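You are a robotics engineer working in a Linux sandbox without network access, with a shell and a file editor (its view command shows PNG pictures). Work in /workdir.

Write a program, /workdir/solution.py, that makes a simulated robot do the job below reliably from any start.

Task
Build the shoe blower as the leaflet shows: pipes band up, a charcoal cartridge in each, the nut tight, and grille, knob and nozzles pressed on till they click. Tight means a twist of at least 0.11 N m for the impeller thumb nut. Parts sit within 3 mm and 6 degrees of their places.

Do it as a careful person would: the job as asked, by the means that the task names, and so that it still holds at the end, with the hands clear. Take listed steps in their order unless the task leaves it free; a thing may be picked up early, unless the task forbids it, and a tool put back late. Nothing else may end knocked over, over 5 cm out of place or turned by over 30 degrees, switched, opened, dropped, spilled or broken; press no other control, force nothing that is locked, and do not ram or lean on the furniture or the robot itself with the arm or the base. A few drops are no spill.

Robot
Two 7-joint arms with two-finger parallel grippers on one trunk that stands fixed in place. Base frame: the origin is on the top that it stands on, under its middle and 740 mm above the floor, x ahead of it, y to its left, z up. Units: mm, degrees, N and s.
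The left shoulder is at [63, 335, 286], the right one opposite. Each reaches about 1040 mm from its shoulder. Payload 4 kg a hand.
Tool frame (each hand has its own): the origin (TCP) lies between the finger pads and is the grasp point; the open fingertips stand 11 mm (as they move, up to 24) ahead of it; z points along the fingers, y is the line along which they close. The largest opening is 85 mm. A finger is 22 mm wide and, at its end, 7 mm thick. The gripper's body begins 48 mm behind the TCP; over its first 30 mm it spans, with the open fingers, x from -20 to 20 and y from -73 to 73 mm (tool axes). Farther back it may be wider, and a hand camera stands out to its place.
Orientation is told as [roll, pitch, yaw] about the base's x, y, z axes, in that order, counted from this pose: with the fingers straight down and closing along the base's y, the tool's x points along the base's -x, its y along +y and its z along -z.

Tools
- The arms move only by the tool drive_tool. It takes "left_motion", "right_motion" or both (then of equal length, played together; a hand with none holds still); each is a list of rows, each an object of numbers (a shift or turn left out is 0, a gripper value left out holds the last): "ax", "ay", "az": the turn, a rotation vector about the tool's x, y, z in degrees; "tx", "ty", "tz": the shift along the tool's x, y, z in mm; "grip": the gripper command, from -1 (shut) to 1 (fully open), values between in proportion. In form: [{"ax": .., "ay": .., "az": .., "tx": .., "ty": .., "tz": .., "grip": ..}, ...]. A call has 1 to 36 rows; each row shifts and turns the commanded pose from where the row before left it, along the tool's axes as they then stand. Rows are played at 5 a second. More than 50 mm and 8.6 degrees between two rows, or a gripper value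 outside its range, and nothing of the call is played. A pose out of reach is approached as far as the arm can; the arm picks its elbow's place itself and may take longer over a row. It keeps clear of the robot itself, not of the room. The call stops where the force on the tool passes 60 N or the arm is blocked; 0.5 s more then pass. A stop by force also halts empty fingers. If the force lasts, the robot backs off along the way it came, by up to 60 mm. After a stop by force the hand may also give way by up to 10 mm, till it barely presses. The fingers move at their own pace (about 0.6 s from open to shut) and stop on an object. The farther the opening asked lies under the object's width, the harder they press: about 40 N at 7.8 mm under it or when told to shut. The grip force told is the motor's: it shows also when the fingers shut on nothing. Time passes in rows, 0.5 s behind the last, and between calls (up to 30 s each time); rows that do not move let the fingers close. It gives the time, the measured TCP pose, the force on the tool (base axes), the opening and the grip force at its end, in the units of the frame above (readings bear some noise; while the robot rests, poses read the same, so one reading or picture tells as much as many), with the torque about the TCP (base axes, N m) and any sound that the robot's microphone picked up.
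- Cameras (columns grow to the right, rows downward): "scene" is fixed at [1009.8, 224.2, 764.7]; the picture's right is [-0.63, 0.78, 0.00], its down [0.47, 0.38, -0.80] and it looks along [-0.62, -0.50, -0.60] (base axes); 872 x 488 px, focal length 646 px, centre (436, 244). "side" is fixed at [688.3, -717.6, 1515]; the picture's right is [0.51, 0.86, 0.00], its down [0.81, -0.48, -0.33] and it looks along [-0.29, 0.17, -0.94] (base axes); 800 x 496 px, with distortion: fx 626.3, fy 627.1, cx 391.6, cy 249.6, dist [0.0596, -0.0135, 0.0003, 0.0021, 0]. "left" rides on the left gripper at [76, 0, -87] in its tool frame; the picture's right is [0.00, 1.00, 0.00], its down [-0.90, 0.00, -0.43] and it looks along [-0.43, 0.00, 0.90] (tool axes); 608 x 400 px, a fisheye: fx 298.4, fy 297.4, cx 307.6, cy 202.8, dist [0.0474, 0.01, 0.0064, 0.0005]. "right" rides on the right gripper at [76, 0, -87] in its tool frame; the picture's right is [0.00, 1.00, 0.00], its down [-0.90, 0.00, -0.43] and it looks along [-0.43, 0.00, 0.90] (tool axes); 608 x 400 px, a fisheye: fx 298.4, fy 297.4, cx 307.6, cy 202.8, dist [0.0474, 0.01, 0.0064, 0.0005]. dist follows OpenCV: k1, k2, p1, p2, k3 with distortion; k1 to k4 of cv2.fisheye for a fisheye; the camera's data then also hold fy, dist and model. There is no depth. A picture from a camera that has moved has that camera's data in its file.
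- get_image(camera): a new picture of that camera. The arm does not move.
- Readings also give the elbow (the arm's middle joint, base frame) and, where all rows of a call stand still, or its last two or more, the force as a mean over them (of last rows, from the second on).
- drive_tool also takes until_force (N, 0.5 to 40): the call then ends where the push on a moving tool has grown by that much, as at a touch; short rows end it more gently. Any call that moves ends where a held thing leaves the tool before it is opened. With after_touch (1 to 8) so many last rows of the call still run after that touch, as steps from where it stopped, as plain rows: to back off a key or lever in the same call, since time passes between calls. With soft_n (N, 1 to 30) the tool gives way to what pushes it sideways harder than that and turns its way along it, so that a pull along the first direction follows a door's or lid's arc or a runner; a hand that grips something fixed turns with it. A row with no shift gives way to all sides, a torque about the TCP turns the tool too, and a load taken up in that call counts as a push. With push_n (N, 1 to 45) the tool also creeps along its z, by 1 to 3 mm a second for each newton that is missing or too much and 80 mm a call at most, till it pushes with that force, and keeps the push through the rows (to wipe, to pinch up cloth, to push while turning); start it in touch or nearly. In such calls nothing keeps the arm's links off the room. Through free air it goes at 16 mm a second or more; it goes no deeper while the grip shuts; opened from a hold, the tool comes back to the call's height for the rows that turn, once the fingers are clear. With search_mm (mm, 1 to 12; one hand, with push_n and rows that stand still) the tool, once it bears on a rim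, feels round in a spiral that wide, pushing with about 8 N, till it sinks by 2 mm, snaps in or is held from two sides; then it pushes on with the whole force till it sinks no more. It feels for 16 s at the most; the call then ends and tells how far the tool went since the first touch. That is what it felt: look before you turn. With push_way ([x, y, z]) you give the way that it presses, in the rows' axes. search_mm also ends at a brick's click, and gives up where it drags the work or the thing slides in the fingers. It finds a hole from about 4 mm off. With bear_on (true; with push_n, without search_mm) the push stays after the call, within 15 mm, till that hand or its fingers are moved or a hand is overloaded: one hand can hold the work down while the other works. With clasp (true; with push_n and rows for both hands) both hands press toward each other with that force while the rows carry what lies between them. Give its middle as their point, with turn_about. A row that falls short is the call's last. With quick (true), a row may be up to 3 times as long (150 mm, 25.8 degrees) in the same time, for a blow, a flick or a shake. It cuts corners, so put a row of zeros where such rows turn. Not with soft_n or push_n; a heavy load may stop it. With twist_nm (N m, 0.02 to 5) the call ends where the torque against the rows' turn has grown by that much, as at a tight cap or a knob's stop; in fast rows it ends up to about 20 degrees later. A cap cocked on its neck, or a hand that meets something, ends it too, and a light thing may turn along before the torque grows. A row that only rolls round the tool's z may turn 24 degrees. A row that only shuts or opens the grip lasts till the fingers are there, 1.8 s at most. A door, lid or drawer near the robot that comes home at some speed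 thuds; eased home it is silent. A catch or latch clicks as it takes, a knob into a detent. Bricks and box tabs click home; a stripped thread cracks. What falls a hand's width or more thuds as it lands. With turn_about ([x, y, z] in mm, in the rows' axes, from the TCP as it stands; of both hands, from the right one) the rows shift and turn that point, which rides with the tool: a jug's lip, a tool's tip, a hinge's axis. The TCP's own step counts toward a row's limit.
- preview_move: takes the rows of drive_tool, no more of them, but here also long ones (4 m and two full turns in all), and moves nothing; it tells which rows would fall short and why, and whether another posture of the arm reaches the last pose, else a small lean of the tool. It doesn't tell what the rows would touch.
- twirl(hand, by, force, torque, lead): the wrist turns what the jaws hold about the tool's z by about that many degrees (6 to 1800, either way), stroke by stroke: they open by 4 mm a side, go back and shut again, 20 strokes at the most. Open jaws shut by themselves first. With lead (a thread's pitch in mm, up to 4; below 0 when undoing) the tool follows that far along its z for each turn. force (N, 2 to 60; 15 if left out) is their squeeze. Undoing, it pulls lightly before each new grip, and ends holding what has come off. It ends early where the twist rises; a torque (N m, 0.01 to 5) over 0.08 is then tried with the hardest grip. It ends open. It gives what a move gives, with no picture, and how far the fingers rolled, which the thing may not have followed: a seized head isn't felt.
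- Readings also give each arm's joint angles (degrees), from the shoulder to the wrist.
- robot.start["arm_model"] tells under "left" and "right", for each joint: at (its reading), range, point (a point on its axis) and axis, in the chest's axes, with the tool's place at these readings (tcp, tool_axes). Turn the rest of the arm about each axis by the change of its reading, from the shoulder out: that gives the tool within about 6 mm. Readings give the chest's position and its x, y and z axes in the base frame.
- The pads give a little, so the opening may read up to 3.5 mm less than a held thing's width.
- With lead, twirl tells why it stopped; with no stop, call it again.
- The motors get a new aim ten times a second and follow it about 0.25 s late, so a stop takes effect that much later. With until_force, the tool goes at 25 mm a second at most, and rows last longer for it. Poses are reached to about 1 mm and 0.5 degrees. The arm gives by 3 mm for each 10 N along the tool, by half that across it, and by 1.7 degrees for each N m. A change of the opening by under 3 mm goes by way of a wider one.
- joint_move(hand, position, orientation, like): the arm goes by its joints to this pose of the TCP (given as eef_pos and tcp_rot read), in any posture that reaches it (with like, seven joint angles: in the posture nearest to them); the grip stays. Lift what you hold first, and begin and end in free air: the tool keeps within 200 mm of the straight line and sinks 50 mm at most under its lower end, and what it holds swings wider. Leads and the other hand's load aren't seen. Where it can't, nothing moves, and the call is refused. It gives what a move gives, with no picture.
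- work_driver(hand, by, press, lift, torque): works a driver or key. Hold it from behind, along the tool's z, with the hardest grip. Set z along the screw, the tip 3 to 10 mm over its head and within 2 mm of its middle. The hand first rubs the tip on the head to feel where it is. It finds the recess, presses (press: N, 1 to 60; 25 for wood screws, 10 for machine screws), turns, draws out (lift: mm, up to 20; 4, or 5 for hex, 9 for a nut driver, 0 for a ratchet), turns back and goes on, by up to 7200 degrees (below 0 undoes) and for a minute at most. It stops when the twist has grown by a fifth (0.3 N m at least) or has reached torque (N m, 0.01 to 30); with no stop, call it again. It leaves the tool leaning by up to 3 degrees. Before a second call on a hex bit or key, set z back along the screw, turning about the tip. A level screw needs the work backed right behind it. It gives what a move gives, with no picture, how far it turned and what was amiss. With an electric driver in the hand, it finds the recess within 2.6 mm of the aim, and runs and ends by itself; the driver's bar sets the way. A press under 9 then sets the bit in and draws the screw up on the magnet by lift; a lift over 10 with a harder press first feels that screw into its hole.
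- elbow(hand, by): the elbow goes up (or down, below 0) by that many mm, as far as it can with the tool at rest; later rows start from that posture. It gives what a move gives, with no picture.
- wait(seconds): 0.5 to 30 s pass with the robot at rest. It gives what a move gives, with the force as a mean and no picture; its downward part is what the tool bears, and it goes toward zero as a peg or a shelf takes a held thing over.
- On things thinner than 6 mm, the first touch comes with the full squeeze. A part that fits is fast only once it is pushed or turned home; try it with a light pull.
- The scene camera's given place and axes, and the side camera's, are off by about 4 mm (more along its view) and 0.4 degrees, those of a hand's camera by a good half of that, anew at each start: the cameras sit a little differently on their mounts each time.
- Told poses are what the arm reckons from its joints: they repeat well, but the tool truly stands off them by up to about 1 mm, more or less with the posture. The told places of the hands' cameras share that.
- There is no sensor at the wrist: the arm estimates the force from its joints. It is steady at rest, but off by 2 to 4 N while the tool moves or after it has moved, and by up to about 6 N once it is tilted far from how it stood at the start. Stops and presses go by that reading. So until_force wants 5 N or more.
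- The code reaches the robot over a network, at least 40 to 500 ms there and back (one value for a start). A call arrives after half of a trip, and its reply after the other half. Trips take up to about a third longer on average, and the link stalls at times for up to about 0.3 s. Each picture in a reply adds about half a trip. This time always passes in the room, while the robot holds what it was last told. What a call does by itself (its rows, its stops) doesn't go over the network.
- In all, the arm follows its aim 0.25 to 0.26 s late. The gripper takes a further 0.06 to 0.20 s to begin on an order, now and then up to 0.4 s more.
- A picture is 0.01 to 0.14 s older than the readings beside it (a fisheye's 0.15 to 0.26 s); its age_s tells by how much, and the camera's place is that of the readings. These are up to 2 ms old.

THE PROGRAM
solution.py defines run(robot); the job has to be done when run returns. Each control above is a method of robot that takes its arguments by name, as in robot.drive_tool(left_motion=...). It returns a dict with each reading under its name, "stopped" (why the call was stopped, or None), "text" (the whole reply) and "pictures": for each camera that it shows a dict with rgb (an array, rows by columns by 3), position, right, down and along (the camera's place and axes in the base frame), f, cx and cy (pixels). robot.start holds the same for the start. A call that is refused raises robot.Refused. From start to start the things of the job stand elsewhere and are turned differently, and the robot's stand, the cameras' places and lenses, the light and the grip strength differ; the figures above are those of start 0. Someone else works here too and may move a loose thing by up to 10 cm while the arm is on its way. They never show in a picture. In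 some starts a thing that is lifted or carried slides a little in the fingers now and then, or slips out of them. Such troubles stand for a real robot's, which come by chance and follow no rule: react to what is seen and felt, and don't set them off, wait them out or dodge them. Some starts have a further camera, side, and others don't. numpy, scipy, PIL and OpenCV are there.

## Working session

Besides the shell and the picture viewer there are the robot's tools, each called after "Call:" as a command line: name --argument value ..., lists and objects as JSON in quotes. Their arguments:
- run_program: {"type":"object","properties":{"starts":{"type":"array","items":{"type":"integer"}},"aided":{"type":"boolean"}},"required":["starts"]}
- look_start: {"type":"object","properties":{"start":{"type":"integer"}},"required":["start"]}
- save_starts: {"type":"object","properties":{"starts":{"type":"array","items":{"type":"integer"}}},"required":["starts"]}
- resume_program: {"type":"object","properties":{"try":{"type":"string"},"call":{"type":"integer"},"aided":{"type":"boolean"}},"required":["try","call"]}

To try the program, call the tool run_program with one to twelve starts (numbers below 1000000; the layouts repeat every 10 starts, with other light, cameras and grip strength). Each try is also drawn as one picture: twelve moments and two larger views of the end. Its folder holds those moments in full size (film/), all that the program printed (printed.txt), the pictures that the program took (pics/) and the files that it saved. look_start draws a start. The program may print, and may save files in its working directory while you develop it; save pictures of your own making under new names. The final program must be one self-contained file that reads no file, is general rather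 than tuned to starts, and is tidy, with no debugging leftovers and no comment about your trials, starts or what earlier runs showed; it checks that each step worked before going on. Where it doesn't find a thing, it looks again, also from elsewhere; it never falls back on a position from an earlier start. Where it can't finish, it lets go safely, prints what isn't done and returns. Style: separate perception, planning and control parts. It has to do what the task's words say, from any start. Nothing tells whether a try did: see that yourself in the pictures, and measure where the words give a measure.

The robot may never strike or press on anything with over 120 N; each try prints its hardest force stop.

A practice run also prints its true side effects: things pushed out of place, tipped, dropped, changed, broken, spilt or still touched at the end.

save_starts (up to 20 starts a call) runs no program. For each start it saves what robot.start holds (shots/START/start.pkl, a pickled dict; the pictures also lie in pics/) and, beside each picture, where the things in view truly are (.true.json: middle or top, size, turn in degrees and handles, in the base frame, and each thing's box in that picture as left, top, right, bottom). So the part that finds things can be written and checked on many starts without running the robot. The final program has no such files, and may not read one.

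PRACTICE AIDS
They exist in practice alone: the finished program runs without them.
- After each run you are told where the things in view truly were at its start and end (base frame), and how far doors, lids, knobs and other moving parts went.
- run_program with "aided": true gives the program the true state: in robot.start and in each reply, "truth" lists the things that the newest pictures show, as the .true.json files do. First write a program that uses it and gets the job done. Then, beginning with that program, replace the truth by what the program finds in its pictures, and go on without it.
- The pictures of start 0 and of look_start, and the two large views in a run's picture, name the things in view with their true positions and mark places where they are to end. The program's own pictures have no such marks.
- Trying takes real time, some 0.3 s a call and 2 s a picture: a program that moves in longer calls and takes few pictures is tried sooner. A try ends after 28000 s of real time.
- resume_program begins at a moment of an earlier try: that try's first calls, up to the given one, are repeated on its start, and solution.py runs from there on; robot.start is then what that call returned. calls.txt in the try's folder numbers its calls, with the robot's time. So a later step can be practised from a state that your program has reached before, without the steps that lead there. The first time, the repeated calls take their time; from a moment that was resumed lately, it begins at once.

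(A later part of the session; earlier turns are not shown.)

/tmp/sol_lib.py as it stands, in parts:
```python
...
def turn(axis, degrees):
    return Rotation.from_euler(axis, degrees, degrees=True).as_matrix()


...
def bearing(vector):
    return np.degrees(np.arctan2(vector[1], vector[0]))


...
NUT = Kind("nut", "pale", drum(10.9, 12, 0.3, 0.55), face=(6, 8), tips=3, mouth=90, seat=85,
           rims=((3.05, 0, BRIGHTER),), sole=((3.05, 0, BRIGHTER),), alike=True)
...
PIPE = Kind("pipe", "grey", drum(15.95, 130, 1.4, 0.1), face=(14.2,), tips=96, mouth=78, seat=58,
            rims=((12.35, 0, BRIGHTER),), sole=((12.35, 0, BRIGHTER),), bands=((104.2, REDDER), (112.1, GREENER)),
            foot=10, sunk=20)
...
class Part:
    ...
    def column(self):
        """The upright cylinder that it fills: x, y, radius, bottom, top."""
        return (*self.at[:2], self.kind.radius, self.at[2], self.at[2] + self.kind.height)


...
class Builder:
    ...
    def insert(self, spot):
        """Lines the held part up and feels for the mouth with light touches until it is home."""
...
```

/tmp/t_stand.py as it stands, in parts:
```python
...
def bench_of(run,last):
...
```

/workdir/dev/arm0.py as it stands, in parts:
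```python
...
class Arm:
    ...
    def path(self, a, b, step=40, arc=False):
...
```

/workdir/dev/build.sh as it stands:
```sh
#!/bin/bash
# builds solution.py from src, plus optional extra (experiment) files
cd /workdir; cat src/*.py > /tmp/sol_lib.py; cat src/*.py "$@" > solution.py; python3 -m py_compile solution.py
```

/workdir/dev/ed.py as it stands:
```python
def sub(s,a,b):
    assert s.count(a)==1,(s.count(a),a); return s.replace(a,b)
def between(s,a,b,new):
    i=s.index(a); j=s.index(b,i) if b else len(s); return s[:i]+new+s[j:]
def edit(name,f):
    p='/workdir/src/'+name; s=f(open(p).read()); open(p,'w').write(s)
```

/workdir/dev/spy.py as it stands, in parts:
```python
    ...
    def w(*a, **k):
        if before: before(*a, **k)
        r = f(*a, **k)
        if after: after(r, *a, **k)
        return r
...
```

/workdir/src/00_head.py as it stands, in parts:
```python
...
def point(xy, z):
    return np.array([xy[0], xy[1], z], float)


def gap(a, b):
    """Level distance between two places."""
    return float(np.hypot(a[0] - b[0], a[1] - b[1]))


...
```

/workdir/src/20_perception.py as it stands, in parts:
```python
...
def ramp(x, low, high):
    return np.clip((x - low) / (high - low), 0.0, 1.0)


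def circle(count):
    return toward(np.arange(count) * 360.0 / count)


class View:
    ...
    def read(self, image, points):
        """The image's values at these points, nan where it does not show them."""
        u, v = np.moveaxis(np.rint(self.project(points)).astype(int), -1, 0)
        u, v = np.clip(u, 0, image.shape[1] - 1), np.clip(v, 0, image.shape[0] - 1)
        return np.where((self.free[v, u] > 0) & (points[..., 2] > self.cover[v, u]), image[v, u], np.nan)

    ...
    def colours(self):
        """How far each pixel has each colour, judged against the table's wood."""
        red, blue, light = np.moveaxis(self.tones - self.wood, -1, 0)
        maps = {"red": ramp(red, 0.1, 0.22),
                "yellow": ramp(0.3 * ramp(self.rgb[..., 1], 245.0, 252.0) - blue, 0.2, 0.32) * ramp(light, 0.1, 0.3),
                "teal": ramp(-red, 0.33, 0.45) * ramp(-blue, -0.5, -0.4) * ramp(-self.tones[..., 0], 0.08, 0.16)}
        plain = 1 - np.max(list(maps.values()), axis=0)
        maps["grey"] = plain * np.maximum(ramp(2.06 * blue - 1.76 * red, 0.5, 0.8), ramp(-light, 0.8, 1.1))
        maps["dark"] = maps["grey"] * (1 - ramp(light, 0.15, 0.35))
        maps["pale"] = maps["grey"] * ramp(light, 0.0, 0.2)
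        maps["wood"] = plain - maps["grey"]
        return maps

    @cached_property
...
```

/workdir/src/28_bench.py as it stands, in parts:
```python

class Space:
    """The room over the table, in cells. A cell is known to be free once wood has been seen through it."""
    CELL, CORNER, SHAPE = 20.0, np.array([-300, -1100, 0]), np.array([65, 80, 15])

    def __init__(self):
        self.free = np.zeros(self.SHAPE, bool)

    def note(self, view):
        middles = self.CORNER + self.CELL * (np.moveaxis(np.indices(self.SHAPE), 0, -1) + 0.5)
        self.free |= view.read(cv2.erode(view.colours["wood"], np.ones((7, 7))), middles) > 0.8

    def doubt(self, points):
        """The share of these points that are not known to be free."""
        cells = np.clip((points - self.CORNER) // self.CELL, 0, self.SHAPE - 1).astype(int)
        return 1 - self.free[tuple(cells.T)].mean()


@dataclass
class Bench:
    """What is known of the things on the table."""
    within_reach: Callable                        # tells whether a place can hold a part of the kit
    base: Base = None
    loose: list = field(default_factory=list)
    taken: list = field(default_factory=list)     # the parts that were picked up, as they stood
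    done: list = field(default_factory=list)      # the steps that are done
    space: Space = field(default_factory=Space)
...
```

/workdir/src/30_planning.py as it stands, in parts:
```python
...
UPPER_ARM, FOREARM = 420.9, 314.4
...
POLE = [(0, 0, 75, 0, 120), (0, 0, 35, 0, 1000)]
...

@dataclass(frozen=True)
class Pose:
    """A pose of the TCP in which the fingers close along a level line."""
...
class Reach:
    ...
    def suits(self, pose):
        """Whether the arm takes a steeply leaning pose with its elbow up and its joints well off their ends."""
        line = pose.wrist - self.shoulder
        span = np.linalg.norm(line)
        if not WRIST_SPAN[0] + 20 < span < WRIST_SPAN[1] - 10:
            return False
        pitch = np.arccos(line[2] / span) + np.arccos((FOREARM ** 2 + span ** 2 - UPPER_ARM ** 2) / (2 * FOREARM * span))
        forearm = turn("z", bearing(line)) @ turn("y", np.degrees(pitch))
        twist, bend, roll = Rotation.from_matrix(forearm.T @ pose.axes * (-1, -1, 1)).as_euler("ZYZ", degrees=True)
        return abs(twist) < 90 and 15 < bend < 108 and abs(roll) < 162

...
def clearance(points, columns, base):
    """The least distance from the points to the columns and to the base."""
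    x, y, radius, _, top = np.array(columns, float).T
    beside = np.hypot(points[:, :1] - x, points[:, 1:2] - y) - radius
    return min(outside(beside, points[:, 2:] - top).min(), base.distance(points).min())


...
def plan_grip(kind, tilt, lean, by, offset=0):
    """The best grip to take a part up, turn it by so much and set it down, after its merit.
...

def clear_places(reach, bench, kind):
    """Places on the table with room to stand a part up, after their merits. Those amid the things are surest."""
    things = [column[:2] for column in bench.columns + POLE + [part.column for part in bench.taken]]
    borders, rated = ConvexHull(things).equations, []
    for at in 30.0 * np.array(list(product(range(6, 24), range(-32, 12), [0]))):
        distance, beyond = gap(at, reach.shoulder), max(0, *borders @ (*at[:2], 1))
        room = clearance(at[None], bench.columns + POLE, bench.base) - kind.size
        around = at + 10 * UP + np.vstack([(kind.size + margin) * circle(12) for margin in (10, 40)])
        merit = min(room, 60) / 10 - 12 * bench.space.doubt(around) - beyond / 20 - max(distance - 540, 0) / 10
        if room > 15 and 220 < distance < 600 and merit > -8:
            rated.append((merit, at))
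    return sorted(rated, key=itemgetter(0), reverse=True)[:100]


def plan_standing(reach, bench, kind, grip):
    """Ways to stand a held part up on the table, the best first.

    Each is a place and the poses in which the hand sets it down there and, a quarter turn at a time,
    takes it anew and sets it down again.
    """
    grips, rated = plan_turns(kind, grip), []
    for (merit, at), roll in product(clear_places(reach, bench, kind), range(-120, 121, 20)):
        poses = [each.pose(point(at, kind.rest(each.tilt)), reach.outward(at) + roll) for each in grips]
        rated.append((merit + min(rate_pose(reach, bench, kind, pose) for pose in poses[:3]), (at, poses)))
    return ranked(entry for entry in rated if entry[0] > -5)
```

View /tmp/floor.png

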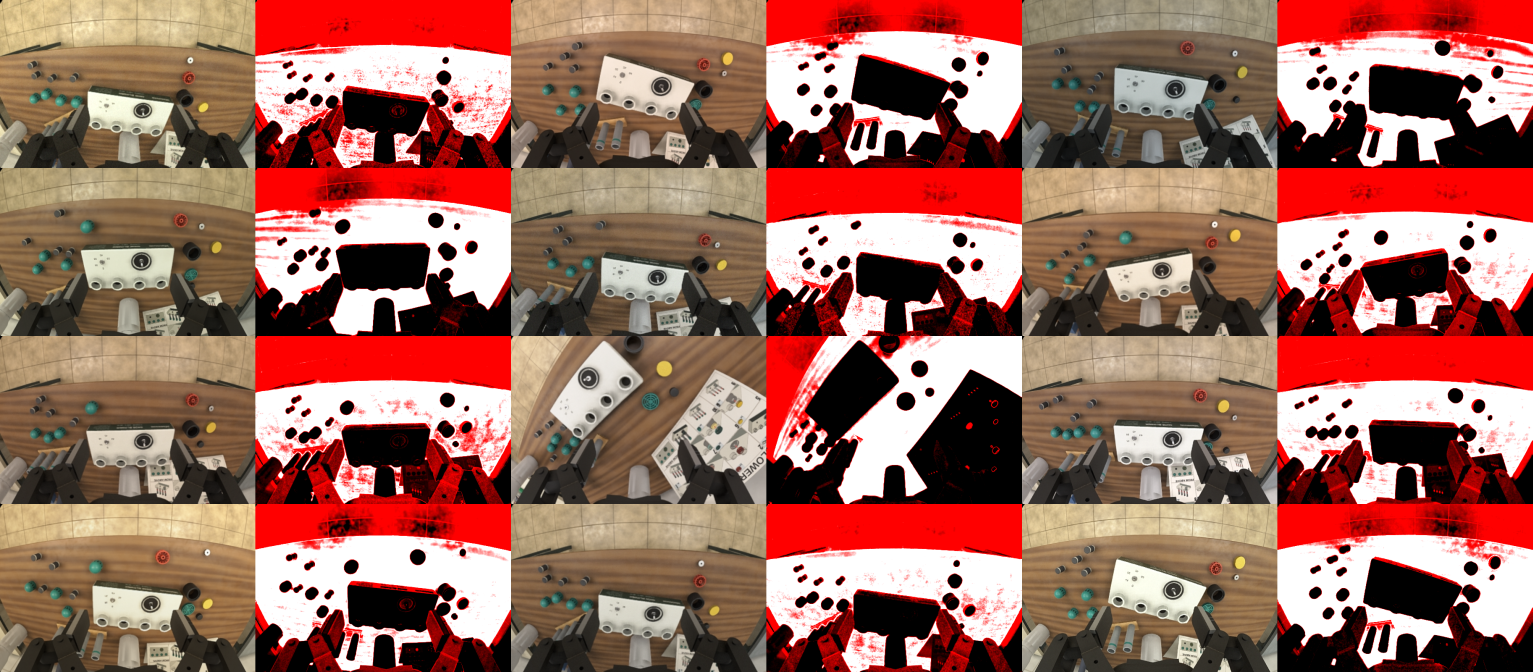

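```bash
cd /workdir; export OMP_NUM_THREADS=1 OPENBLAS_NUM_THREADS=1; python - <<'E'
import sys; sys.path.insert(0,'dev')
from ed import *
def f(s):
    s=sub(s,'''        maps["wood"] = plain - maps["grey"]
''','''        maps["wood"] = plain - maps["grey"]
        maps["table"] = maps["wood"] * ramp(-abs(red), -0.11, -0.07) * ramp(-abs(light + 0.15), -0.55, -0.45)
''')
    return s
edit('20_perception.py',f)
def f(s):
    s=between(s,'class Space:','@dataclass\nclass Bench','''class Space:
    """The room over the table, in cells. A cell is known to be free once wood has been seen through it."""
    CELL, CORNER, SHAPE = 20.0, np.array([-300, -1100, 0]), np.array([65, 80, 15])

    def __init__(self):
        self.free, self.table = np.zeros(self.SHAPE, bool), np.zeros(self.SHAPE, bool)

    def note(self, view):
        middles = self.CORNER + self.CELL * (np.moveaxis(np.indices(self.SHAPE), 0, -1) + 0.5)
        self.free |= view.read(cv2.erode(view.colours["wood"], np.ones((7, 7))), middles) > 0.8
        self.table |= view.read(cv2.blur(view.colours["table"], (9, 9)), middles[:, :, :1] * (1, 1, 0)) > 0.6

    def _cells(self, points):
        return tuple(np.clip((points - self.CORNER) // self.CELL, 0, self.SHAPE - 1).astype(int).T)

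    def doubt(self, points):
        """The share of these points that are not known to be free."""
        return 1 - self.free[self._cells(points)].mean()

    def over_table(self, points):
        """Under which of these points the table's top has been seen."""
        return self.table[self._cells(points)]


''')
    return s
edit('28_bench.py',f)
def f(s):
    s=between(s,'def clear_places','def plan_standing','''def clear_places(reach, bench, kind):
    """Places with room to stand a part up, well off the table's edge, after their merits."""
    things = [column[:2] for column in bench.columns + POLE + [part.column for part in bench.taken]]
    amid, rated = Delaunay(things), []
    for at in 30.0 * np.array(list(product(range(6, 24), range(-32, 12), [0]))):
        distance, margin = gap(at, reach.shoulder), at + (kind.size + 80) * circle(16)
        inland = (amid.find_simplex(margin[:, :2]) >= 0) | bench.space.over_table(margin)
        room = clearance(at[None], bench.columns + POLE, bench.base) - kind.size
        if room > 15 and 220 < distance < 600 and inland.mean() > 0.85:
            doubt = bench.space.doubt(point(at, 10) + (kind.size + 15) * circle(12))
            rated.append((min(room, 60) / 10 - 10 * doubt - max(distance - 540, 0) / 10, at))
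    return sorted(rated, key=itemgetter(0), reverse=True)[:100]


''')
    return s
edit('30_planning.py',f)
edit('00_head.py',lambda s: sub(s,'ConvexHull','Delaunay'))
E
dev/build.sh; cat > /tmp/t_stand4.py <<'E'
from t_stand import *
ims=[]
for s in range(100,110):
    run=f'024_start{s}'
    L=open(f'/workdir/runs/{run}/log.txt').read().split('\n'); n=0
    for l in L:
        if l.startswith('  pic'): n=int(l.split()[1])
        if l.startswith('MOUNT_PART'): break
    reach,b=bench_of(run,n)
    im=np.zeros((*b.space.table.shape[:2],3),np.uint8); im[b.space.table[:,:,0]]=(90,70,40); im=cv2.resize(im,None,fx=4,fy=4,interpolation=0)
    P=lambda xy:(int((xy[1]+1100)/5),int((xy[0]+300)/5))
    for c in b.columns+POLE: cv2.circle(im,P(c),int(c[2]/5),(200,200,200),1)
    out=[]
    for kind,tilt,col in ((NUT,-180,(0,255,0)),(PIPE,-90,(255,0,255))):
        grip=plan_grip(kind,tilt,-2,0)[1]; w=plan_standing(reach,b,kind,grip); out.append(len(w))
        for i,(a,p) in enumerate(w[:60]): cv2.circle(im,P(a),(5 if kind is NUT else 7) if i==0 else (1 if kind is NUT else 2),col,1)
    print(s,n,out); ims.append(im[20:,10:-10])
cv2.imwrite('/tmp/pl.png',np.vstack([np.hstack(ims[:5]),np.hstack(ims[5:])])[...,::-1])
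E
cd /tmp; time python t_stand4.py
```

```text
100 8 [215, 65]
101 9 [241, 116]
102 9 [173, 42]
103 8 [205, 55]
104 9 [195, 54]
105 9 [211, 89]
106 8 [193, 20]
107 9 [42, 2]
108 8 [173, 29]
109 9 [233, 84]
real	1m4.222s
user	1m3.231s
sys	0m0.401s
```

View /tmp/pl.png

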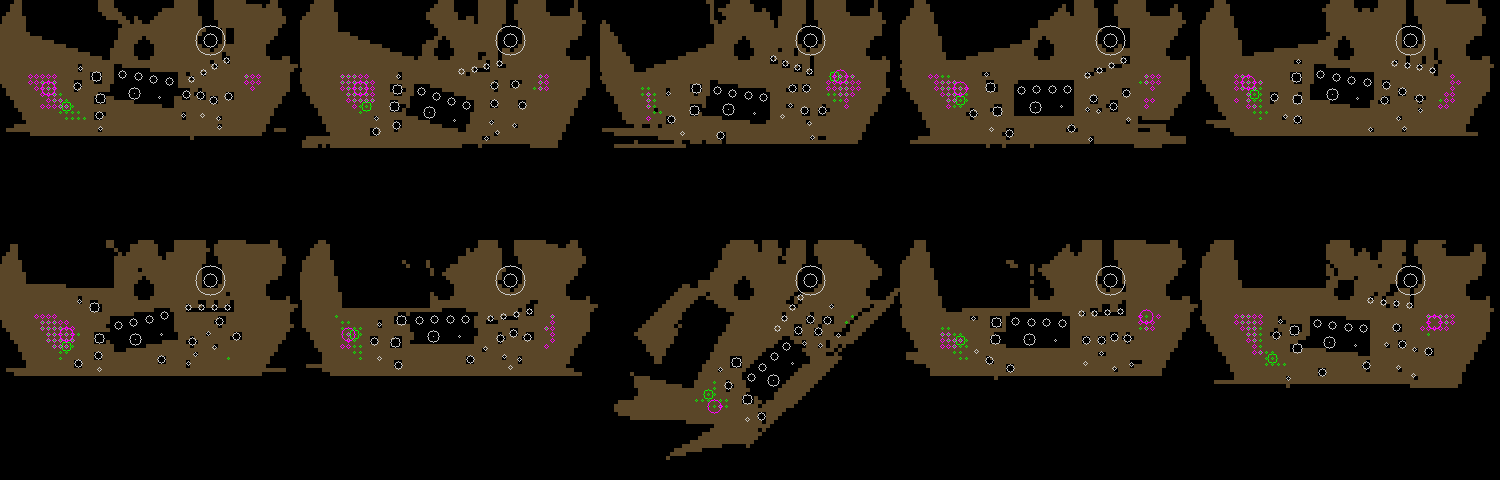

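```bash
cd /workdir; dev/build.sh; cat > dev/lint.py <<'E'
import ast,re,collections
s=open('/workdir/solution.py').read(); t=ast.parse(s)
words=collections.Counter(re.findall(r'[A-Za-z_]\w*',s))
for n in ast.walk(t):
    names=[]
    if isinstance(n,(ast.FunctionDef,ast.ClassDef)): names=[n.name]
    elif isinstance(n,(ast.Import,ast.ImportFrom)): names=[(a.asname or a.name) for a in n.names]
    elif isinstance(n,ast.Name) and isinstance(n.ctx,ast.Store): names=[n.id]
    elif isinstance(n,ast.Attribute) and isinstance(n.ctx,ast.Store): names=[n.attr]
    for x in names:
        if words[x]<2: print('unused',x,n.lineno)
    if isinstance(n,ast.FunctionDef):
        loads={m.id for m in ast.walk(n) if isinstance(m,ast.Name) and isinstance(m.ctx,ast.Load)}
        for x in {m.id for m in ast.walk(n) if isinstance(m,ast.Name) and isinstance(m.ctx,ast.Store)}|{a.arg for a in n.args.args}:
            if x not in loads and not x.startswith('_') and x!='self': print('local unused',n.name,x)
        if n.end_lineno-n.lineno>30: print('long',n.name,n.end_lineno-n.lineno)
for i,l in enumerate(s.split('\n'),1):
    if len(l)>120: print('wide',i,len(l))
    if re.search(r'print|open\(|truth|pickle|sleep',l): print('look',i,l.strip())
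print(len(s.split('\n')),'lines')
E
python dev/lint.py; python -m pyflakes solution.py 2>&1 | head -3
```

```text
long fit 33
wide 1022 121
look 1875 print(f"Stopped: {trouble}. Not done: {', '.join(builder.left_undone())}.")
1877 lines
python3.13: No module named pyflakes
```

```bash
cd /workdir; python - <<'E'
import sys; sys.path.insert(0,'dev')
from ed import *
def f(s):
    s=sub(s,'''        pitch = np.arccos(line[2] / span) + np.arccos((FOREARM ** 2 + span ** 2 - UPPER_ARM ** 2) / (2 * FOREARM * span))
        forearm = turn("z", bearing(line)) @ turn("y", np.degrees(pitch))
''','''        off_line = np.arccos((FOREARM ** 2 + span ** 2 - UPPER_ARM ** 2) / (2 * FOREARM * span))
        forearm = turn("z", bearing(line)) @ turn("y", np.degrees(np.arccos(line[2] / span) + off_line))
''')
    return s
edit('30_planning.py',f)
E
dev/build.sh; python dev/lint.py; rm -rf bak/src_v5; cp -r src bak/src_v5; dev/build.sh dev/spy.py
```

```text
long fit 33
look 1875 print(f"Stopped: {trouble}. Not done: {', '.join(builder.left_undone())}.")
1877 lines
```

Call:
run_program --starts '[112,113,114,115,116,117,118,119,120,121,122,123]'

```text
start 112: the program ran to its end; ended at 780 s after 463 calls; force stops 0; side effects: none; picture: runs/028_start112/film.png
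truly, at the start (base frame, mm): blower base middle [318.0, -355.0, 45.0], turned 81.0 degrees; fan impeller middle [476.0, -447.0, 9.0], turned 108.0 degrees; fan cowl middle [353.0, -575.0, 23.0], turned 91.0 degrees; filter pad middle [396.0, -692.0, 7.0], turned 107.0 degrees; air pipe middle [93.0, -184.0, 75.0], turned 71.0 degrees; charcoal cartridge middle [382.0, -140.0, 20.0], turned 74.0 degrees; air pipe middle [115.0, -123.0, 75.0], turned 71.0 degrees; charcoal cartridge middle [329.0, -98.0, 20.0], turned 100.0 degrees; air pipe middle [137.0, -62.0, 75.0], turned 71.0 degrees; charcoal cartridge middle [487.0, 9.0, 20.0], turned 101.0 degrees; air pipe middle [158.0, 0.0, 75.0], turned 71.0 degrees; charcoal cartridge middle [416.0, -5.0, 20.0], turned 59.0 degrees; impeller thumb nut middle [469.0, -636.0, 6.0], turned 123.0 degrees; intake grille middle [244.0, -568.0, 7.0], turned 88.0 degrees; timer knob middle [266.0, -706.0, 9.0], turned 123.0 degrees; air nozzle middle [243.0, -87.0, 22.0], turned 103.0 degrees
truly, at the end (base frame, mm): blower base middle [318.0, -355.0, 45.0], turned 81.0 degrees; fan impeller middle [350.0, -405.0, 70.0], turned 109.0 degrees; fan cowl middle [349.0, -405.0, 81.0], turned 136.0 degrees; filter pad middle [350.0, -405.0, 106.0], turned 139.0 degrees; air pipe middle [289.0, -232.0, 123.0], turned 18.0 degrees; charcoal cartridge middle [289.0, -233.0, 182.0], turned 68.0 degrees; air pipe middle [277.0, -309.0, 123.0], turned 31.0 degrees; charcoal cartridge middle [266.0, -386.0, 182.0], turned 44.0 degrees; air pipe middle [266.0, -386.0, 123.0], turned -49.0 degrees; charcoal cartridge middle [253.0, -462.0, 182.0], turned 27.0 degrees; air pipe middle [253.0, -463.0, 123.0], turned -40.0 degrees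; charcoal cartridge middle [277.0, -309.0, 182.0], turned 22.0 degrees; impeller thumb nut middle [349.0, -405.0, 85.0], turned 131.0 degrees; intake grille middle [349.0, -405.0, 111.0], turned 146.0 degrees; timer knob middle [369.0, -277.0, 69.0], turned -166.0 degrees; air nozzle middle [253.0, -463.0, 200.0], turned 13.0 degrees

start 113: the program ran to its end; ended at 805 s after 485 calls; force stops 0; side effects: none; picture: runs/028_start113/film.png
truly, at the start (base frame, mm): blower base middle [295.0, -327.0, 45.0], turned 92.0 degrees; fan impeller middle [467.0, -505.0, 9.0], turned 107.0 degrees; fan cowl middle [356.0, -564.0, 23.0], turned 105.0 degrees; filter pad middle [369.0, -686.0, 7.0], turned 68.0 degrees; air pipe middle [176.0, -114.0, 75.0], turned 112.0 degrees; charcoal cartridge middle [357.0, -59.0, 20.0], turned 87.0 degrees; air pipe middle [151.0, -54.0, 75.0], turned 112.0 degrees; charcoal cartridge middle [497.0, -95.0, 20.0], turned 87.0 degrees; air pipe middle [126.0, 6.0, 75.0], turned 112.0 degrees; charcoal cartridge middle [350.0, -111.0, 20.0], turned 66.0 degrees; air pipe middle [102.0, 66.0, 75.0], turned 112.0 degrees; charcoal cartridge middle [400.0, 91.0, 20.0], turned 118.0 degrees; impeller thumb nut middle [450.0, -593.0, 6.0], turned 80.0 degrees; intake grille middle [238.0, -597.0, 7.0], turned 87.0 degrees; timer knob middle [174.0, -619.0, 9.0], turned 86.0 degrees; air nozzle middle [444.0, -190.0, 22.0], turned 57.0 degrees
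truly, at the end (base frame, mm): blower base middle [296.0, -327.0, 45.0], turned 92.0 degrees; fan impeller middle [336.0, -371.0, 70.0], turned 122.0 degrees; fan cowl middle [336.0, -371.0, 81.0], turned 134.0 degrees; filter pad middle [336.0, -371.0, 106.0], turned 108.0 degrees; air pipe middle [248.0, -289.0, 123.0], turned 92.0 degrees; charcoal cartridge middle [250.0, -368.0, 182.0], turned 34.0 degrees; air pipe middle [252.0, -445.0, 123.0], turned 10.0 degrees; charcoal cartridge middle [252.0, -445.0, 182.0], turned 29.0 degrees; air pipe middle [250.0, -367.0, 123.0], turned -7.0 degrees; charcoal cartridge middle [246.0, -211.0, 182.0], turned -9.0 degrees; air pipe middle [246.0, -211.0, 123.0], turned 81.0 degrees; charcoal cartridge middle [248.0, -289.0, 182.0], turned 80.0 degrees; impeller thumb nut middle [336.0, -371.0, 85.0], turned 87.0 degrees; intake grille middle [336.0, -371.0, 111.0], turned 116.0 degrees; timer knob middle [332.0, -241.0, 69.0], turned 173.0 degrees; air nozzle middle [250.0, -367.0, 200.0], turned -4.0 degrees

start 114: the program ran to its end; ended at 1114 s after 524 calls; force stops 0; side effects: none; picture: runs/028_start114/film.png
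truly, at the start (base frame, mm): blower base middle [241.0, -339.0, 45.0], turned 81.0 degrees; fan impeller middle [399.0, -567.0, 9.0], turned 97.0 degrees; fan cowl middle [300.0, -564.0, 23.0], turned 64.0 degrees; filter pad middle [290.0, -678.0, 7.0], turned 94.0 degrees; air pipe middle [119.0, -79.0, 75.0], turned 80.0 degrees; charcoal cartridge middle [450.0, -199.0, 20.0], turned 85.0 degrees; air pipe middle [130.0, -15.0, 75.0], turned 80.0 degrees; charcoal cartridge middle [396.0, -60.0, 20.0], turned 86.0 degrees; air pipe middle [141.0, 49.0, 75.0], turned 80.0 degrees; charcoal cartridge middle [442.0, -29.0, 20.0], turned 109.0 degrees; air pipe middle [153.0, 113.0, 75.0], turned 80.0 degrees; charcoal cartridge middle [354.0, 49.0, 20.0], turned 91.0 degrees; impeller thumb nut middle [381.0, -627.0, 6.0], turned 73.0 degrees; intake grille middle [186.0, -569.0, 7.0], turned 102.0 degrees; timer knob middle [110.0, -561.0, 9.0], turned 83.0 degrees; air nozzle middle [305.0, -129.0, 22.0], turned 76.0 degrees
truly, at the end (base frame, mm): blower base middle [241.0, -339.0, 45.0], turned 81.0 degrees; fan impeller middle [272.0, -390.0, 70.0], turned 125.0 degrees; fan cowl middle [272.0, -390.0, 81.0], turned 91.0 degrees; filter pad middle [272.0, -389.0, 106.0], turned 136.0 degrees; air pipe middle [213.0, -216.0, 123.0], turned 40.0 degrees; charcoal cartridge middle [174.0, -446.0, 182.0], turned 20.0 degrees; air pipe middle [201.0, -293.0, 123.0], turned 31.0 degrees; charcoal cartridge middle [201.0, -293.0, 182.0], turned 63.0 degrees; air pipe middle [175.0, -446.0, 123.0], turned -42.0 degrees; charcoal cartridge middle [188.0, -370.0, 182.0], turned 54.0 degrees; air pipe middle [188.0, -370.0, 123.0], turned -54.0 degrees; charcoal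 cartridge middle [213.0, -216.0, 182.0], turned 85.0 degrees; impeller thumb nut middle [272.0, -390.0, 85.0], turned 77.0 degrees; intake grille middle [272.0, -390.0, 111.0], turned 149.0 degrees; timer knob middle [293.0, -262.0, 69.0], turned 177.0 degrees; air nozzle middle [201.0, -293.0, 200.0], turned 51.0 degrees

start 115: the program ran to its end; ended at 815 s after 506 calls; force stops 0; side effects: none; picture: runs/028_start115/film.png
truly, at the start (base frame, mm): blower base middle [248.0, -334.0, 45.0], turned 101.0 degrees; fan impeller middle [381.0, -558.0, 9.0], turned 56.0 degrees; fan cowl middle [292.0, -552.0, 23.0], turned 80.0 degrees; filter pad middle [414.0, -656.0, 7.0], turned 67.0 degrees; air pipe middle [136.0, -107.0, 75.0], turned 90.0 degrees; charcoal cartridge middle [420.0, -110.0, 20.0], turned 60.0 degrees; air pipe middle [135.0, -42.0, 75.0], turned 90.0 degrees; charcoal cartridge middle [269.0, -8.0, 20.0], turned 95.0 degrees; air pipe middle [135.0, 23.0, 75.0], turned 90.0 degrees; charcoal cartridge middle [371.0, -72.0, 20.0], turned 118.0 degrees; air pipe middle [135.0, 88.0, 75.0], turned 90.0 degrees; charcoal cartridge middle [339.0, 22.0, 20.0], turned 59.0 degrees; impeller thumb nut middle [451.0, -557.0, 6.0], turned 87.0 degrees; intake grille middle [135.0, -576.0, 7.0], turned 90.0 degrees; timer knob middle [107.0, -654.0, 9.0], turned 100.0 degrees; air nozzle middle [400.0, -246.0, 22.0], turned 105.0 degrees
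truly, at the end (base frame, mm): blower base middle [248.0, -334.0, 45.0], turned 101.0 degrees; fan impeller middle [295.0, -371.0, 70.0], turned 81.0 degrees; fan cowl middle [295.0, -371.0, 81.0], turned 124.0 degrees; filter pad middle [295.0, -371.0, 106.0], turned 102.0 degrees; air pipe middle [209.0, -381.0, 123.0], turned -10.0 degrees; charcoal cartridge middle [179.0, -228.0, 182.0], turned 69.0 degrees; air pipe middle [179.0, -228.0, 123.0], turned 66.0 degrees; charcoal cartridge middle [225.0, -458.0, 182.0], turned 2.0 degrees; air pipe middle [194.0, -305.0, 123.0], turned -17.0 degrees; charcoal cartridge middle [209.0, -382.0, 182.0], turned 59.0 degrees; air pipe middle [224.0, -458.0, 123.0], turned -28.0 degrees; charcoal cartridge middle [195.0, -304.0, 182.0], turned 18.0 degrees; impeller thumb nut middle [295.0, -371.0, 85.0], turned 89.0 degrees; intake grille middle [295.0, -371.0, 111.0], turned 153.0 degrees; timer knob middle [269.0, -243.0, 69.0], turned -156.0 degrees; air nozzle middle [225.0, -458.0, 200.0], turned 53.0 degrees

start 116: the program ran to its end; ended at 812 s after 481 calls; force stops 0; side effects: none; picture: runs/028_start116/film.png
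truly, at the start (base frame, mm): blower base middle [245.0, -336.0, 45.0], turned 91.0 degrees; fan impeller middle [424.0, -560.0, 9.0], turned 96.0 degrees; fan cowl middle [310.0, -572.0, 23.0], turned 99.0 degrees; filter pad middle [308.0, -678.0, 7.0], turned 93.0 degrees; air pipe middle [195.0, -96.0, 75.0], turned 101.0 degrees; charcoal cartridge middle [344.0, -125.0, 20.0], turned 102.0 degrees; air pipe middle [183.0, -32.0, 75.0], turned 101.0 degrees; charcoal cartridge middle [383.0, -30.0, 20.0], turned 89.0 degrees; air pipe middle [171.0, 32.0, 75.0], turned 101.0 degrees; charcoal cartridge middle [439.0, 1.0, 20.0], turned 123.0 degrees; air pipe middle [159.0, 96.0, 75.0], turned 101.0 degrees; charcoal cartridge middle [399.0, 46.0, 20.0], turned 94.0 degrees; impeller thumb nut middle [394.0, -654.0, 6.0], turned 107.0 degrees; intake grille middle [199.0, -541.0, 7.0], turned 91.0 degrees; timer knob middle [222.0, -651.0, 9.0], turned 104.0 degrees; air nozzle middle [397.0, -201.0, 22.0], turned 75.0 degrees
truly, at the end (base frame, mm): blower base middle [245.0, -336.0, 45.0], turned 91.0 degrees; fan impeller middle [285.0, -381.0, 70.0], turned 116.0 degrees; fan cowl middle [285.0, -381.0, 81.0], turned 130.0 degrees; filter pad middle [285.0, -380.0, 106.0], turned 137.0 degrees; air pipe middle [196.0, -221.0, 123.0], turned 79.0 degrees; charcoal cartridge middle [199.0, -376.0, 182.0], turned 48.0 degrees; air pipe middle [197.0, -298.0, 123.0], turned 65.0 degrees; charcoal cartridge middle [196.0, -220.0, 182.0], turned 85.0 degrees; air pipe middle [200.0, -454.0, 123.0], turned -14.0 degrees; charcoal cartridge middle [198.0, -298.0, 182.0], turned 94.0 degrees; air pipe middle [199.0, -376.0, 123.0], turned -27.0 degrees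; charcoal cartridge middle [200.0, -454.0, 182.0], turned 2.0 degrees; impeller thumb nut middle [285.0, -381.0, 85.0], turned 121.0 degrees; intake grille middle [285.0, -381.0, 111.0], turned 154.0 degrees; timer knob middle [283.0, -251.0, 69.0], turned -173.0 degrees; air nozzle middle [200.0, -454.0, 200.0], turned 12.0 degrees

start 117: the program ran to its end; ended at 804 s after 482 calls; force stops 0; side effects: none; picture: runs/028_start117/film.png
truly, at the start (base frame, mm): blower base middle [443.0, -175.0, 45.0], turned 132.0 degrees; fan impeller middle [680.0, -240.0, 9.0], turned 120.0 degrees; fan cowl middle [599.0, -315.0, 23.0], turned 126.0 degrees; filter pad middle [523.0, -409.0, 7.0], turned 128.0 degrees; air pipe middle [242.0, -166.0, 75.0], turned 143.0 degrees; charcoal cartridge middle [318.0, -28.0, 20.0], turned 150.0 degrees; air pipe middle [190.0, -127.0, 75.0], turned 143.0 degrees; charcoal cartridge middle [326.0, 49.0, 20.0], turned 110.0 degrees; air pipe middle [139.0, -88.0, 75.0], turned 143.0 degrees; charcoal cartridge middle [276.0, 140.0, 20.0], turned 114.0 degrees; air pipe middle [87.0, -49.0, 75.0], turned 143.0 degrees; charcoal cartridge middle [131.0, 107.0, 20.0], turned 111.0 degrees; impeller thumb nut middle [697.0, -314.0, 6.0], turned 112.0 degrees; intake grille middle [413.0, -368.0, 7.0], turned 119.0 degrees; timer knob middle [447.0, -447.0, 9.0], turned 150.0 degrees; air nozzle middle [249.0, -59.0, 22.0], turned 122.0 degrees
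truly, at the end (base frame, mm): blower base middle [443.0, -175.0, 45.0], turned 132.0 degrees; fan impeller middle [502.0, -181.0, 70.0], turned 130.0 degrees; fan cowl middle [501.0, -182.0, 81.0], turned 144.0 degrees; filter pad middle [501.0, -181.0, 106.0], turned 168.0 degrees; air pipe middle [434.0, -235.0, 123.0], turned 144.0 degrees; charcoal cartridge middle [328.0, -119.0, 182.0], turned 59.0 degrees; air pipe middle [382.0, -177.0, 123.0], turned 92.0 degrees; charcoal cartridge middle [487.0, -292.0, 182.0], turned 60.0 degrees; air pipe middle [487.0, -292.0, 123.0], turned 46.0 degrees; charcoal cartridge middle [381.0, -177.0, 182.0], turned 75.0 degrees; air pipe middle [328.0, -120.0, 123.0], turned 166.0 degrees; charcoal cartridge middle [434.0, -236.0, 182.0], turned 45.0 degrees; impeller thumb nut middle [502.0, -181.0, 85.0], turned 108.0 degrees; intake grille middle [501.0, -182.0, 111.0], turned 124.0 degrees; timer knob middle [414.0, -86.0, 69.0], turned -159.0 degrees; air nozzle middle [329.0, -120.0, 201.0], turned -55.0 degrees

start 118: the program ran to its end; ended at 1047 s after 704 calls; force stops 0; side effects: none; picture: runs/028_start118/film.png
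truly, at the start (base frame, mm): blower base middle [258.0, -358.0, 45.0], turned 87.0 degrees; fan impeller middle [439.0, -502.0, 9.0], turned 97.0 degrees; fan cowl middle [297.0, -573.0, 23.0], turned 89.0 degrees; filter pad middle [403.0, -603.0, 7.0], turned 95.0 degrees; air pipe middle [167.0, -142.0, 75.0], turned 93.0 degrees; charcoal cartridge middle [416.0, -125.0, 20.0], turned 81.0 degrees; air pipe middle [164.0, -77.0, 75.0], turned 93.0 degrees; charcoal cartridge middle [366.0, -42.0, 20.0], turned 123.0 degrees; air pipe middle [161.0, -12.0, 75.0], turned 93.0 degrees; charcoal cartridge middle [442.0, 19.0, 20.0], turned 84.0 degrees; air pipe middle [158.0, 53.0, 75.0], turned 93.0 degrees; charcoal cartridge middle [421.0, 105.0, 20.0], turned 111.0 degrees; impeller thumb nut middle [355.0, -671.0, 6.0], turned 67.0 degrees; intake grille middle [213.0, -569.0, 7.0], turned 88.0 degrees; timer knob middle [188.0, -683.0, 9.0], turned 78.0 degrees; air nozzle middle [301.0, -120.0, 22.0], turned 59.0 degrees
truly, at the end (base frame, mm): blower base middle [258.0, -358.0, 45.0], turned 87.0 degrees; fan impeller middle [295.0, -405.0, 70.0], turned 103.0 degrees; fan cowl middle [295.0, -404.0, 81.0], turned 147.0 degrees; filter pad middle [295.0, -403.0, 106.0], turned 129.0 degrees; air pipe middle [216.0, -239.0, 123.0], turned 73.0 degrees; charcoal cartridge middle [212.0, -317.0, 182.0], turned 56.0 degrees; air pipe middle [212.0, -317.0, 123.0], turned 59.0 degrees; charcoal cartridge middle [216.0, -238.0, 182.0], turned 110.0 degrees; air pipe middle [209.0, -394.0, 123.0], turned -24.0 degrees; charcoal cartridge middle [210.0, -394.0, 182.0], turned 46.0 degrees; air pipe middle [206.0, -472.0, 123.0], turned -28.0 degrees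; charcoal cartridge middle [206.0, -472.0, 182.0], turned 17.0 degrees; impeller thumb nut middle [295.0, -404.0, 85.0], turned 74.0 degrees; intake grille middle [295.0, -404.0, 111.0], turned 149.0 degrees; timer knob middle [301.0, -274.0, 69.0], turned 161.0 degrees; air nozzle middle [209.0, -394.0, 201.0], turned -45.0 degrees

start 119: the program ran to its end; ended at 863 s after 506 calls; force stops 0; side effects: none; picture: runs/028_start119/film.png
truly, at the start (base frame, mm): blower base middle [279.0, -354.0, 45.0], turned 84.0 degrees; fan impeller middle [465.0, -438.0, 9.0], turned 97.0 degrees; fan cowl middle [342.0, -565.0, 23.0], turned 90.0 degrees; filter pad middle [278.0, -669.0, 7.0], turned 90.0 degrees; air pipe middle [104.0, -197.0, 75.0], turned 83.0 degrees; charcoal cartridge middle [324.0, -117.0, 20.0], turned 116.0 degrees; air pipe middle [112.0, -133.0, 75.0], turned 83.0 degrees; charcoal cartridge middle [441.0, -57.0, 20.0], turned 51.0 degrees; air pipe middle [120.0, -68.0, 75.0], turned 83.0 degrees; charcoal cartridge middle [480.0, 18.0, 20.0], turned 59.0 degrees; air pipe middle [127.0, -4.0, 75.0], turned 83.0 degrees; charcoal cartridge middle [349.0, 23.0, 20.0], turned 100.0 degrees; impeller thumb nut middle [494.0, -606.0, 6.0], turned 94.0 degrees; intake grille middle [253.0, -579.0, 7.0], turned 92.0 degrees; timer knob middle [209.0, -648.0, 9.0], turned 65.0 degrees; air nozzle middle [431.0, -216.0, 22.0], turned 66.0 degrees
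truly, at the end (base frame, mm): blower base middle [279.0, -354.0, 45.0], turned 84.0 degrees; fan impeller middle [313.0, -403.0, 70.0], turned 89.0 degrees; fan cowl middle [314.0, -403.0, 81.0], turned 113.0 degrees; filter pad middle [314.0, -404.0, 106.0], turned 134.0 degrees; air pipe middle [246.0, -233.0, 123.0], turned 40.0 degrees; charcoal cartridge middle [230.0, -388.0, 182.0], turned 60.0 degrees; air pipe middle [237.0, -310.0, 123.0], turned 45.0 degrees; charcoal cartridge middle [237.0, -310.0, 182.0], turned 51.0 degrees; air pipe middle [221.0, -465.0, 123.0], turned -34.0 degrees; charcoal cartridge middle [246.0, -233.0, 182.0], turned 46.0 degrees; air pipe middle [229.0, -388.0, 123.0], turned -40.0 degrees; charcoal cartridge middle [221.0, -466.0, 182.0], turned 8.0 degrees; impeller thumb nut middle [313.0, -403.0, 85.0], turned 96.0 degrees; intake grille middle [314.0, -403.0, 111.0], turned 148.0 degrees; timer knob middle [327.0, -274.0, 69.0], turned 141.0 degrees; air nozzle middle [229.0, -388.0, 200.0], turned 0.0 degrees

start 120: the program ran to its end; ended at 826 s after 523 calls; force stops 0; side effects: none; picture: runs/028_start120/film.png
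truly, at the start (base frame, mm): blower base middle [235.0, -328.0, 45.0], turned 81.0 degrees; fan impeller middle [375.0, -553.0, 9.0], turned 103.0 degrees; fan cowl middle [293.0, -548.0, 23.0], turned 105.0 degrees; filter pad middle [233.0, -662.0, 7.0], turned 87.0 degrees; air pipe middle [194.0, -91.0, 75.0], turned 118.0 degrees; charcoal cartridge middle [379.0, -132.0, 20.0], turned 97.0 degrees; air pipe middle [164.0, -34.0, 75.0], turned 118.0 degrees; charcoal cartridge middle [379.0, -36.0, 20.0], turned 117.0 degrees; air pipe middle [133.0, 23.0, 75.0], turned 118.0 degrees; charcoal cartridge middle [394.0, 40.0, 20.0], turned 100.0 degrees; air pipe middle [102.0, 80.0, 75.0], turned 118.0 degrees; charcoal cartridge middle [437.0, 47.0, 20.0], turned 83.0 degrees; impeller thumb nut middle [442.0, -547.0, 6.0], turned 109.0 degrees; intake grille middle [182.0, -566.0, 7.0], turned 89.0 degrees; timer knob middle [141.0, -649.0, 9.0], turned 97.0 degrees; air nozzle middle [272.0, -119.0, 22.0], turned 77.0 degrees
truly, at the end (base frame, mm): blower base middle [235.0, -328.0, 45.0], turned 81.0 degrees; fan impeller middle [266.0, -378.0, 70.0], turned 124.0 degrees; fan cowl middle [266.0, -378.0, 81.0], turned 135.0 degrees; filter pad middle [266.0, -378.0, 106.0], turned 138.0 degrees; air pipe middle [207.0, -205.0, 123.0], turned 97.0 degrees; charcoal cartridge middle [170.0, -435.0, 182.0], turned 21.0 degrees; air pipe middle [194.0, -282.0, 123.0], turned 78.0 degrees; charcoal cartridge middle [183.0, -359.0, 182.0], turned 62.0 degrees; air pipe middle [183.0, -359.0, 123.0], turned -13.0 degrees; charcoal cartridge middle [208.0, -205.0, 182.0], turned 91.0 degrees; air pipe middle [170.0, -435.0, 123.0], turned -9.0 degrees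; charcoal cartridge middle [195.0, -282.0, 182.0], turned 68.0 degrees; impeller thumb nut middle [266.0, -379.0, 85.0], turned 105.0 degrees; intake grille middle [266.0, -378.0, 111.0], turned 138.0 degrees; timer knob middle [287.0, -250.0, 69.0], turned -168.0 degrees; air nozzle middle [207.0, -205.0, 200.0], turned 12.0 degrees

start 121: the program ran to its end; ended at 815 s after 476 calls; force stops 0; side effects: none; picture: runs/028_start121/film.png
truly, at the start (base frame, mm): blower base middle [338.0, -346.0, 45.0], turned 72.0 degrees; fan impeller middle [427.0, -563.0, 9.0], turned 75.0 degrees; fan cowl middle [331.0, -578.0, 23.0], turned 78.0 degrees; filter pad middle [456.0, -667.0, 7.0], turned 117.0 degrees; air pipe middle [159.0, -243.0, 75.0], turned 102.0 degrees; charcoal cartridge middle [495.0, -120.0, 20.0], turned 83.0 degrees; air pipe middle [145.0, -179.0, 75.0], turned 102.0 degrees; charcoal cartridge middle [462.0, -64.0, 20.0], turned 56.0 degrees; air pipe middle [131.0, -116.0, 75.0], turned 102.0 degrees; charcoal cartridge middle [415.0, -94.0, 20.0], turned 102.0 degrees; air pipe middle [117.0, -52.0, 75.0], turned 102.0 degrees; charcoal cartridge middle [429.0, 24.0, 20.0], turned 84.0 degrees; impeller thumb nut middle [395.0, -668.0, 6.0], turned 84.0 degrees; intake grille middle [247.0, -565.0, 7.0], turned 90.0 degrees; timer knob middle [181.0, -556.0, 9.0], turned 88.0 degrees; air nozzle middle [231.0, -76.0, 22.0], turned 87.0 degrees
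truly, at the end (base frame, mm): blower base middle [338.0, -346.0, 45.0], turned 72.0 degrees; fan impeller middle [361.0, -401.0, 70.0], turned 93.0 degrees; fan cowl middle [362.0, -401.0, 81.0], turned 126.0 degrees; filter pad middle [363.0, -401.0, 106.0], turned 142.0 degrees; air pipe middle [328.0, -220.0, 123.0], turned 83.0 degrees; charcoal cartridge middle [257.0, -443.0, 182.0], turned 28.0 degrees; air pipe middle [305.0, -295.0, 123.0], turned 61.0 degrees; charcoal cartridge middle [305.0, -294.0, 182.0], turned 31.0 degrees; air pipe middle [281.0, -369.0, 123.0], turned 51.0 degrees; charcoal cartridge middle [329.0, -220.0, 182.0], turned 91.0 degrees; air pipe middle [258.0, -443.0, 123.0], turned -7.0 degrees; charcoal cartridge middle [282.0, -369.0, 182.0], turned 30.0 degrees; impeller thumb nut middle [361.0, -401.0, 85.0], turned 85.0 degrees; intake grille middle [362.0, -401.0, 111.0], turned 138.0 degrees; timer knob middle [401.0, -277.0, 69.0], turned 158.0 degrees; air nozzle middle [328.0, -220.0, 200.0], turned 63.0 degrees

start 122: the program ran to its end; ended at 900 s after 518 calls; force stops 0; side effects: none; picture: runs/028_start122/film.png
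truly, at the start (base frame, mm): blower base middle [318.0, -355.0, 45.0], turned 81.0 degrees; fan impeller middle [476.0, -447.0, 9.0], turned 108.0 degrees; fan cowl middle [353.0, -575.0, 23.0], turned 91.0 degrees; filter pad middle [396.0, -692.0, 7.0], turned 107.0 degrees; air pipe middle [93.0, -184.0, 75.0], turned 70.0 degrees; charcoal cartridge middle [382.0, -140.0, 20.0], turned 74.0 degrees; air pipe middle [115.0, -123.0, 75.0], turned 70.0 degrees; charcoal cartridge middle [329.0, -98.0, 20.0], turned 100.0 degrees; air pipe middle [137.0, -62.0, 75.0], turned 70.0 degrees; charcoal cartridge middle [487.0, 9.0, 20.0], turned 101.0 degrees; air pipe middle [158.0, 0.0, 75.0], turned 70.0 degrees; charcoal cartridge middle [416.0, -5.0, 20.0], turned 59.0 degrees; impeller thumb nut middle [468.0, -636.0, 6.0], turned 123.0 degrees; intake grille middle [243.0, -568.0, 7.0], turned 88.0 degrees; timer knob middle [266.0, -706.0, 9.0], turned 123.0 degrees; air nozzle middle [243.0, -87.0, 22.0], turned 103.0 degrees
truly, at the end (base frame, mm): blower base middle [318.0, -355.0, 45.0], turned 81.0 degrees; fan impeller middle [350.0, -406.0, 70.0], turned 109.0 degrees; fan cowl middle [349.0, -405.0, 81.0], turned 136.0 degrees; filter pad middle [349.0, -406.0, 106.0], turned 138.0 degrees; air pipe middle [289.0, -232.0, 123.0], turned 13.0 degrees; charcoal cartridge middle [289.0, -233.0, 182.0], turned 67.0 degrees; air pipe middle [277.0, -310.0, 123.0], turned 27.0 degrees; charcoal cartridge middle [265.0, -386.0, 182.0], turned 44.0 degrees; air pipe middle [265.0, -386.0, 123.0], turned -49.0 degrees; charcoal cartridge middle [277.0, -310.0, 182.0], turned 69.0 degrees; air pipe middle [254.0, -463.0, 123.0], turned -37.0 degrees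; charcoal cartridge middle [254.0, -464.0, 182.0], turned -18.0 degrees; impeller thumb nut middle [350.0, -406.0, 85.0], turned 133.0 degrees; intake grille middle [349.0, -405.0, 111.0], turned 147.0 degrees; timer knob middle [369.0, -277.0, 69.0], turned -165.0 degrees; air nozzle middle [254.0, -463.0, 200.0], turned 11.0 degrees

start 123: the program ran to its end; ended at 879 s after 466 calls; force stops 0; side effects: none; picture: runs/028_start123/film.png
truly, at the start (base frame, mm): blower base middle [295.0, -327.0, 45.0], turned 92.0 degrees; fan impeller middle [467.0, -505.0, 9.0], turned 107.0 degrees; fan cowl middle [356.0, -564.0, 23.0], turned 105.0 degrees; filter pad middle [369.0, -686.0, 7.0], turned 68.0 degrees; air pipe middle [176.0, -114.0, 75.0], turned 112.0 degrees; charcoal cartridge middle [357.0, -59.0, 20.0], turned 87.0 degrees; air pipe middle [151.0, -54.0, 75.0], turned 112.0 degrees; charcoal cartridge middle [497.0, -95.0, 20.0], turned 87.0 degrees; air pipe middle [126.0, 6.0, 75.0], turned 112.0 degrees; charcoal cartridge middle [350.0, -111.0, 20.0], turned 66.0 degrees; air pipe middle [102.0, 66.0, 75.0], turned 112.0 degrees; charcoal cartridge middle [400.0, 91.0, 20.0], turned 118.0 degrees; impeller thumb nut middle [450.0, -593.0, 6.0], turned 80.0 degrees; intake grille middle [238.0, -597.0, 7.0], turned 87.0 degrees; timer knob middle [174.0, -619.0, 9.0], turned 86.0 degrees; air nozzle middle [444.0, -190.0, 22.0], turned 57.0 degrees
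truly, at the end (base frame, mm): blower base middle [296.0, -327.0, 45.0], turned 92.0 degrees; fan impeller middle [336.0, -370.0, 70.0], turned 122.0 degrees; fan cowl middle [336.0, -370.0, 81.0], turned 134.0 degrees; filter pad middle [337.0, -370.0, 106.0], turned 108.0 degrees; air pipe middle [245.0, -211.0, 123.0], turned 93.0 degrees; charcoal cartridge middle [250.0, -367.0, 182.0], turned 35.0 degrees; air pipe middle [248.0, -289.0, 123.0], turned 83.0 degrees; charcoal cartridge middle [248.0, -289.0, 182.0], turned 72.0 degrees; air pipe middle [250.0, -367.0, 123.0], turned -6.0 degrees; charcoal cartridge middle [245.0, -211.0, 182.0], turned -8.0 degrees; air pipe middle [253.0, -445.0, 123.0], turned 8.0 degrees; charcoal cartridge middle [253.0, -445.0, 182.0], turned 37.0 degrees; impeller thumb nut middle [336.0, -371.0, 85.0], turned 84.0 degrees; intake grille middle [336.0, -370.0, 111.0], turned 116.0 degrees; timer knob middle [332.0, -241.0, 69.0], turned 172.0 degrees; air nozzle middle [250.0, -367.0, 200.0], turned -3.0 degrees
```

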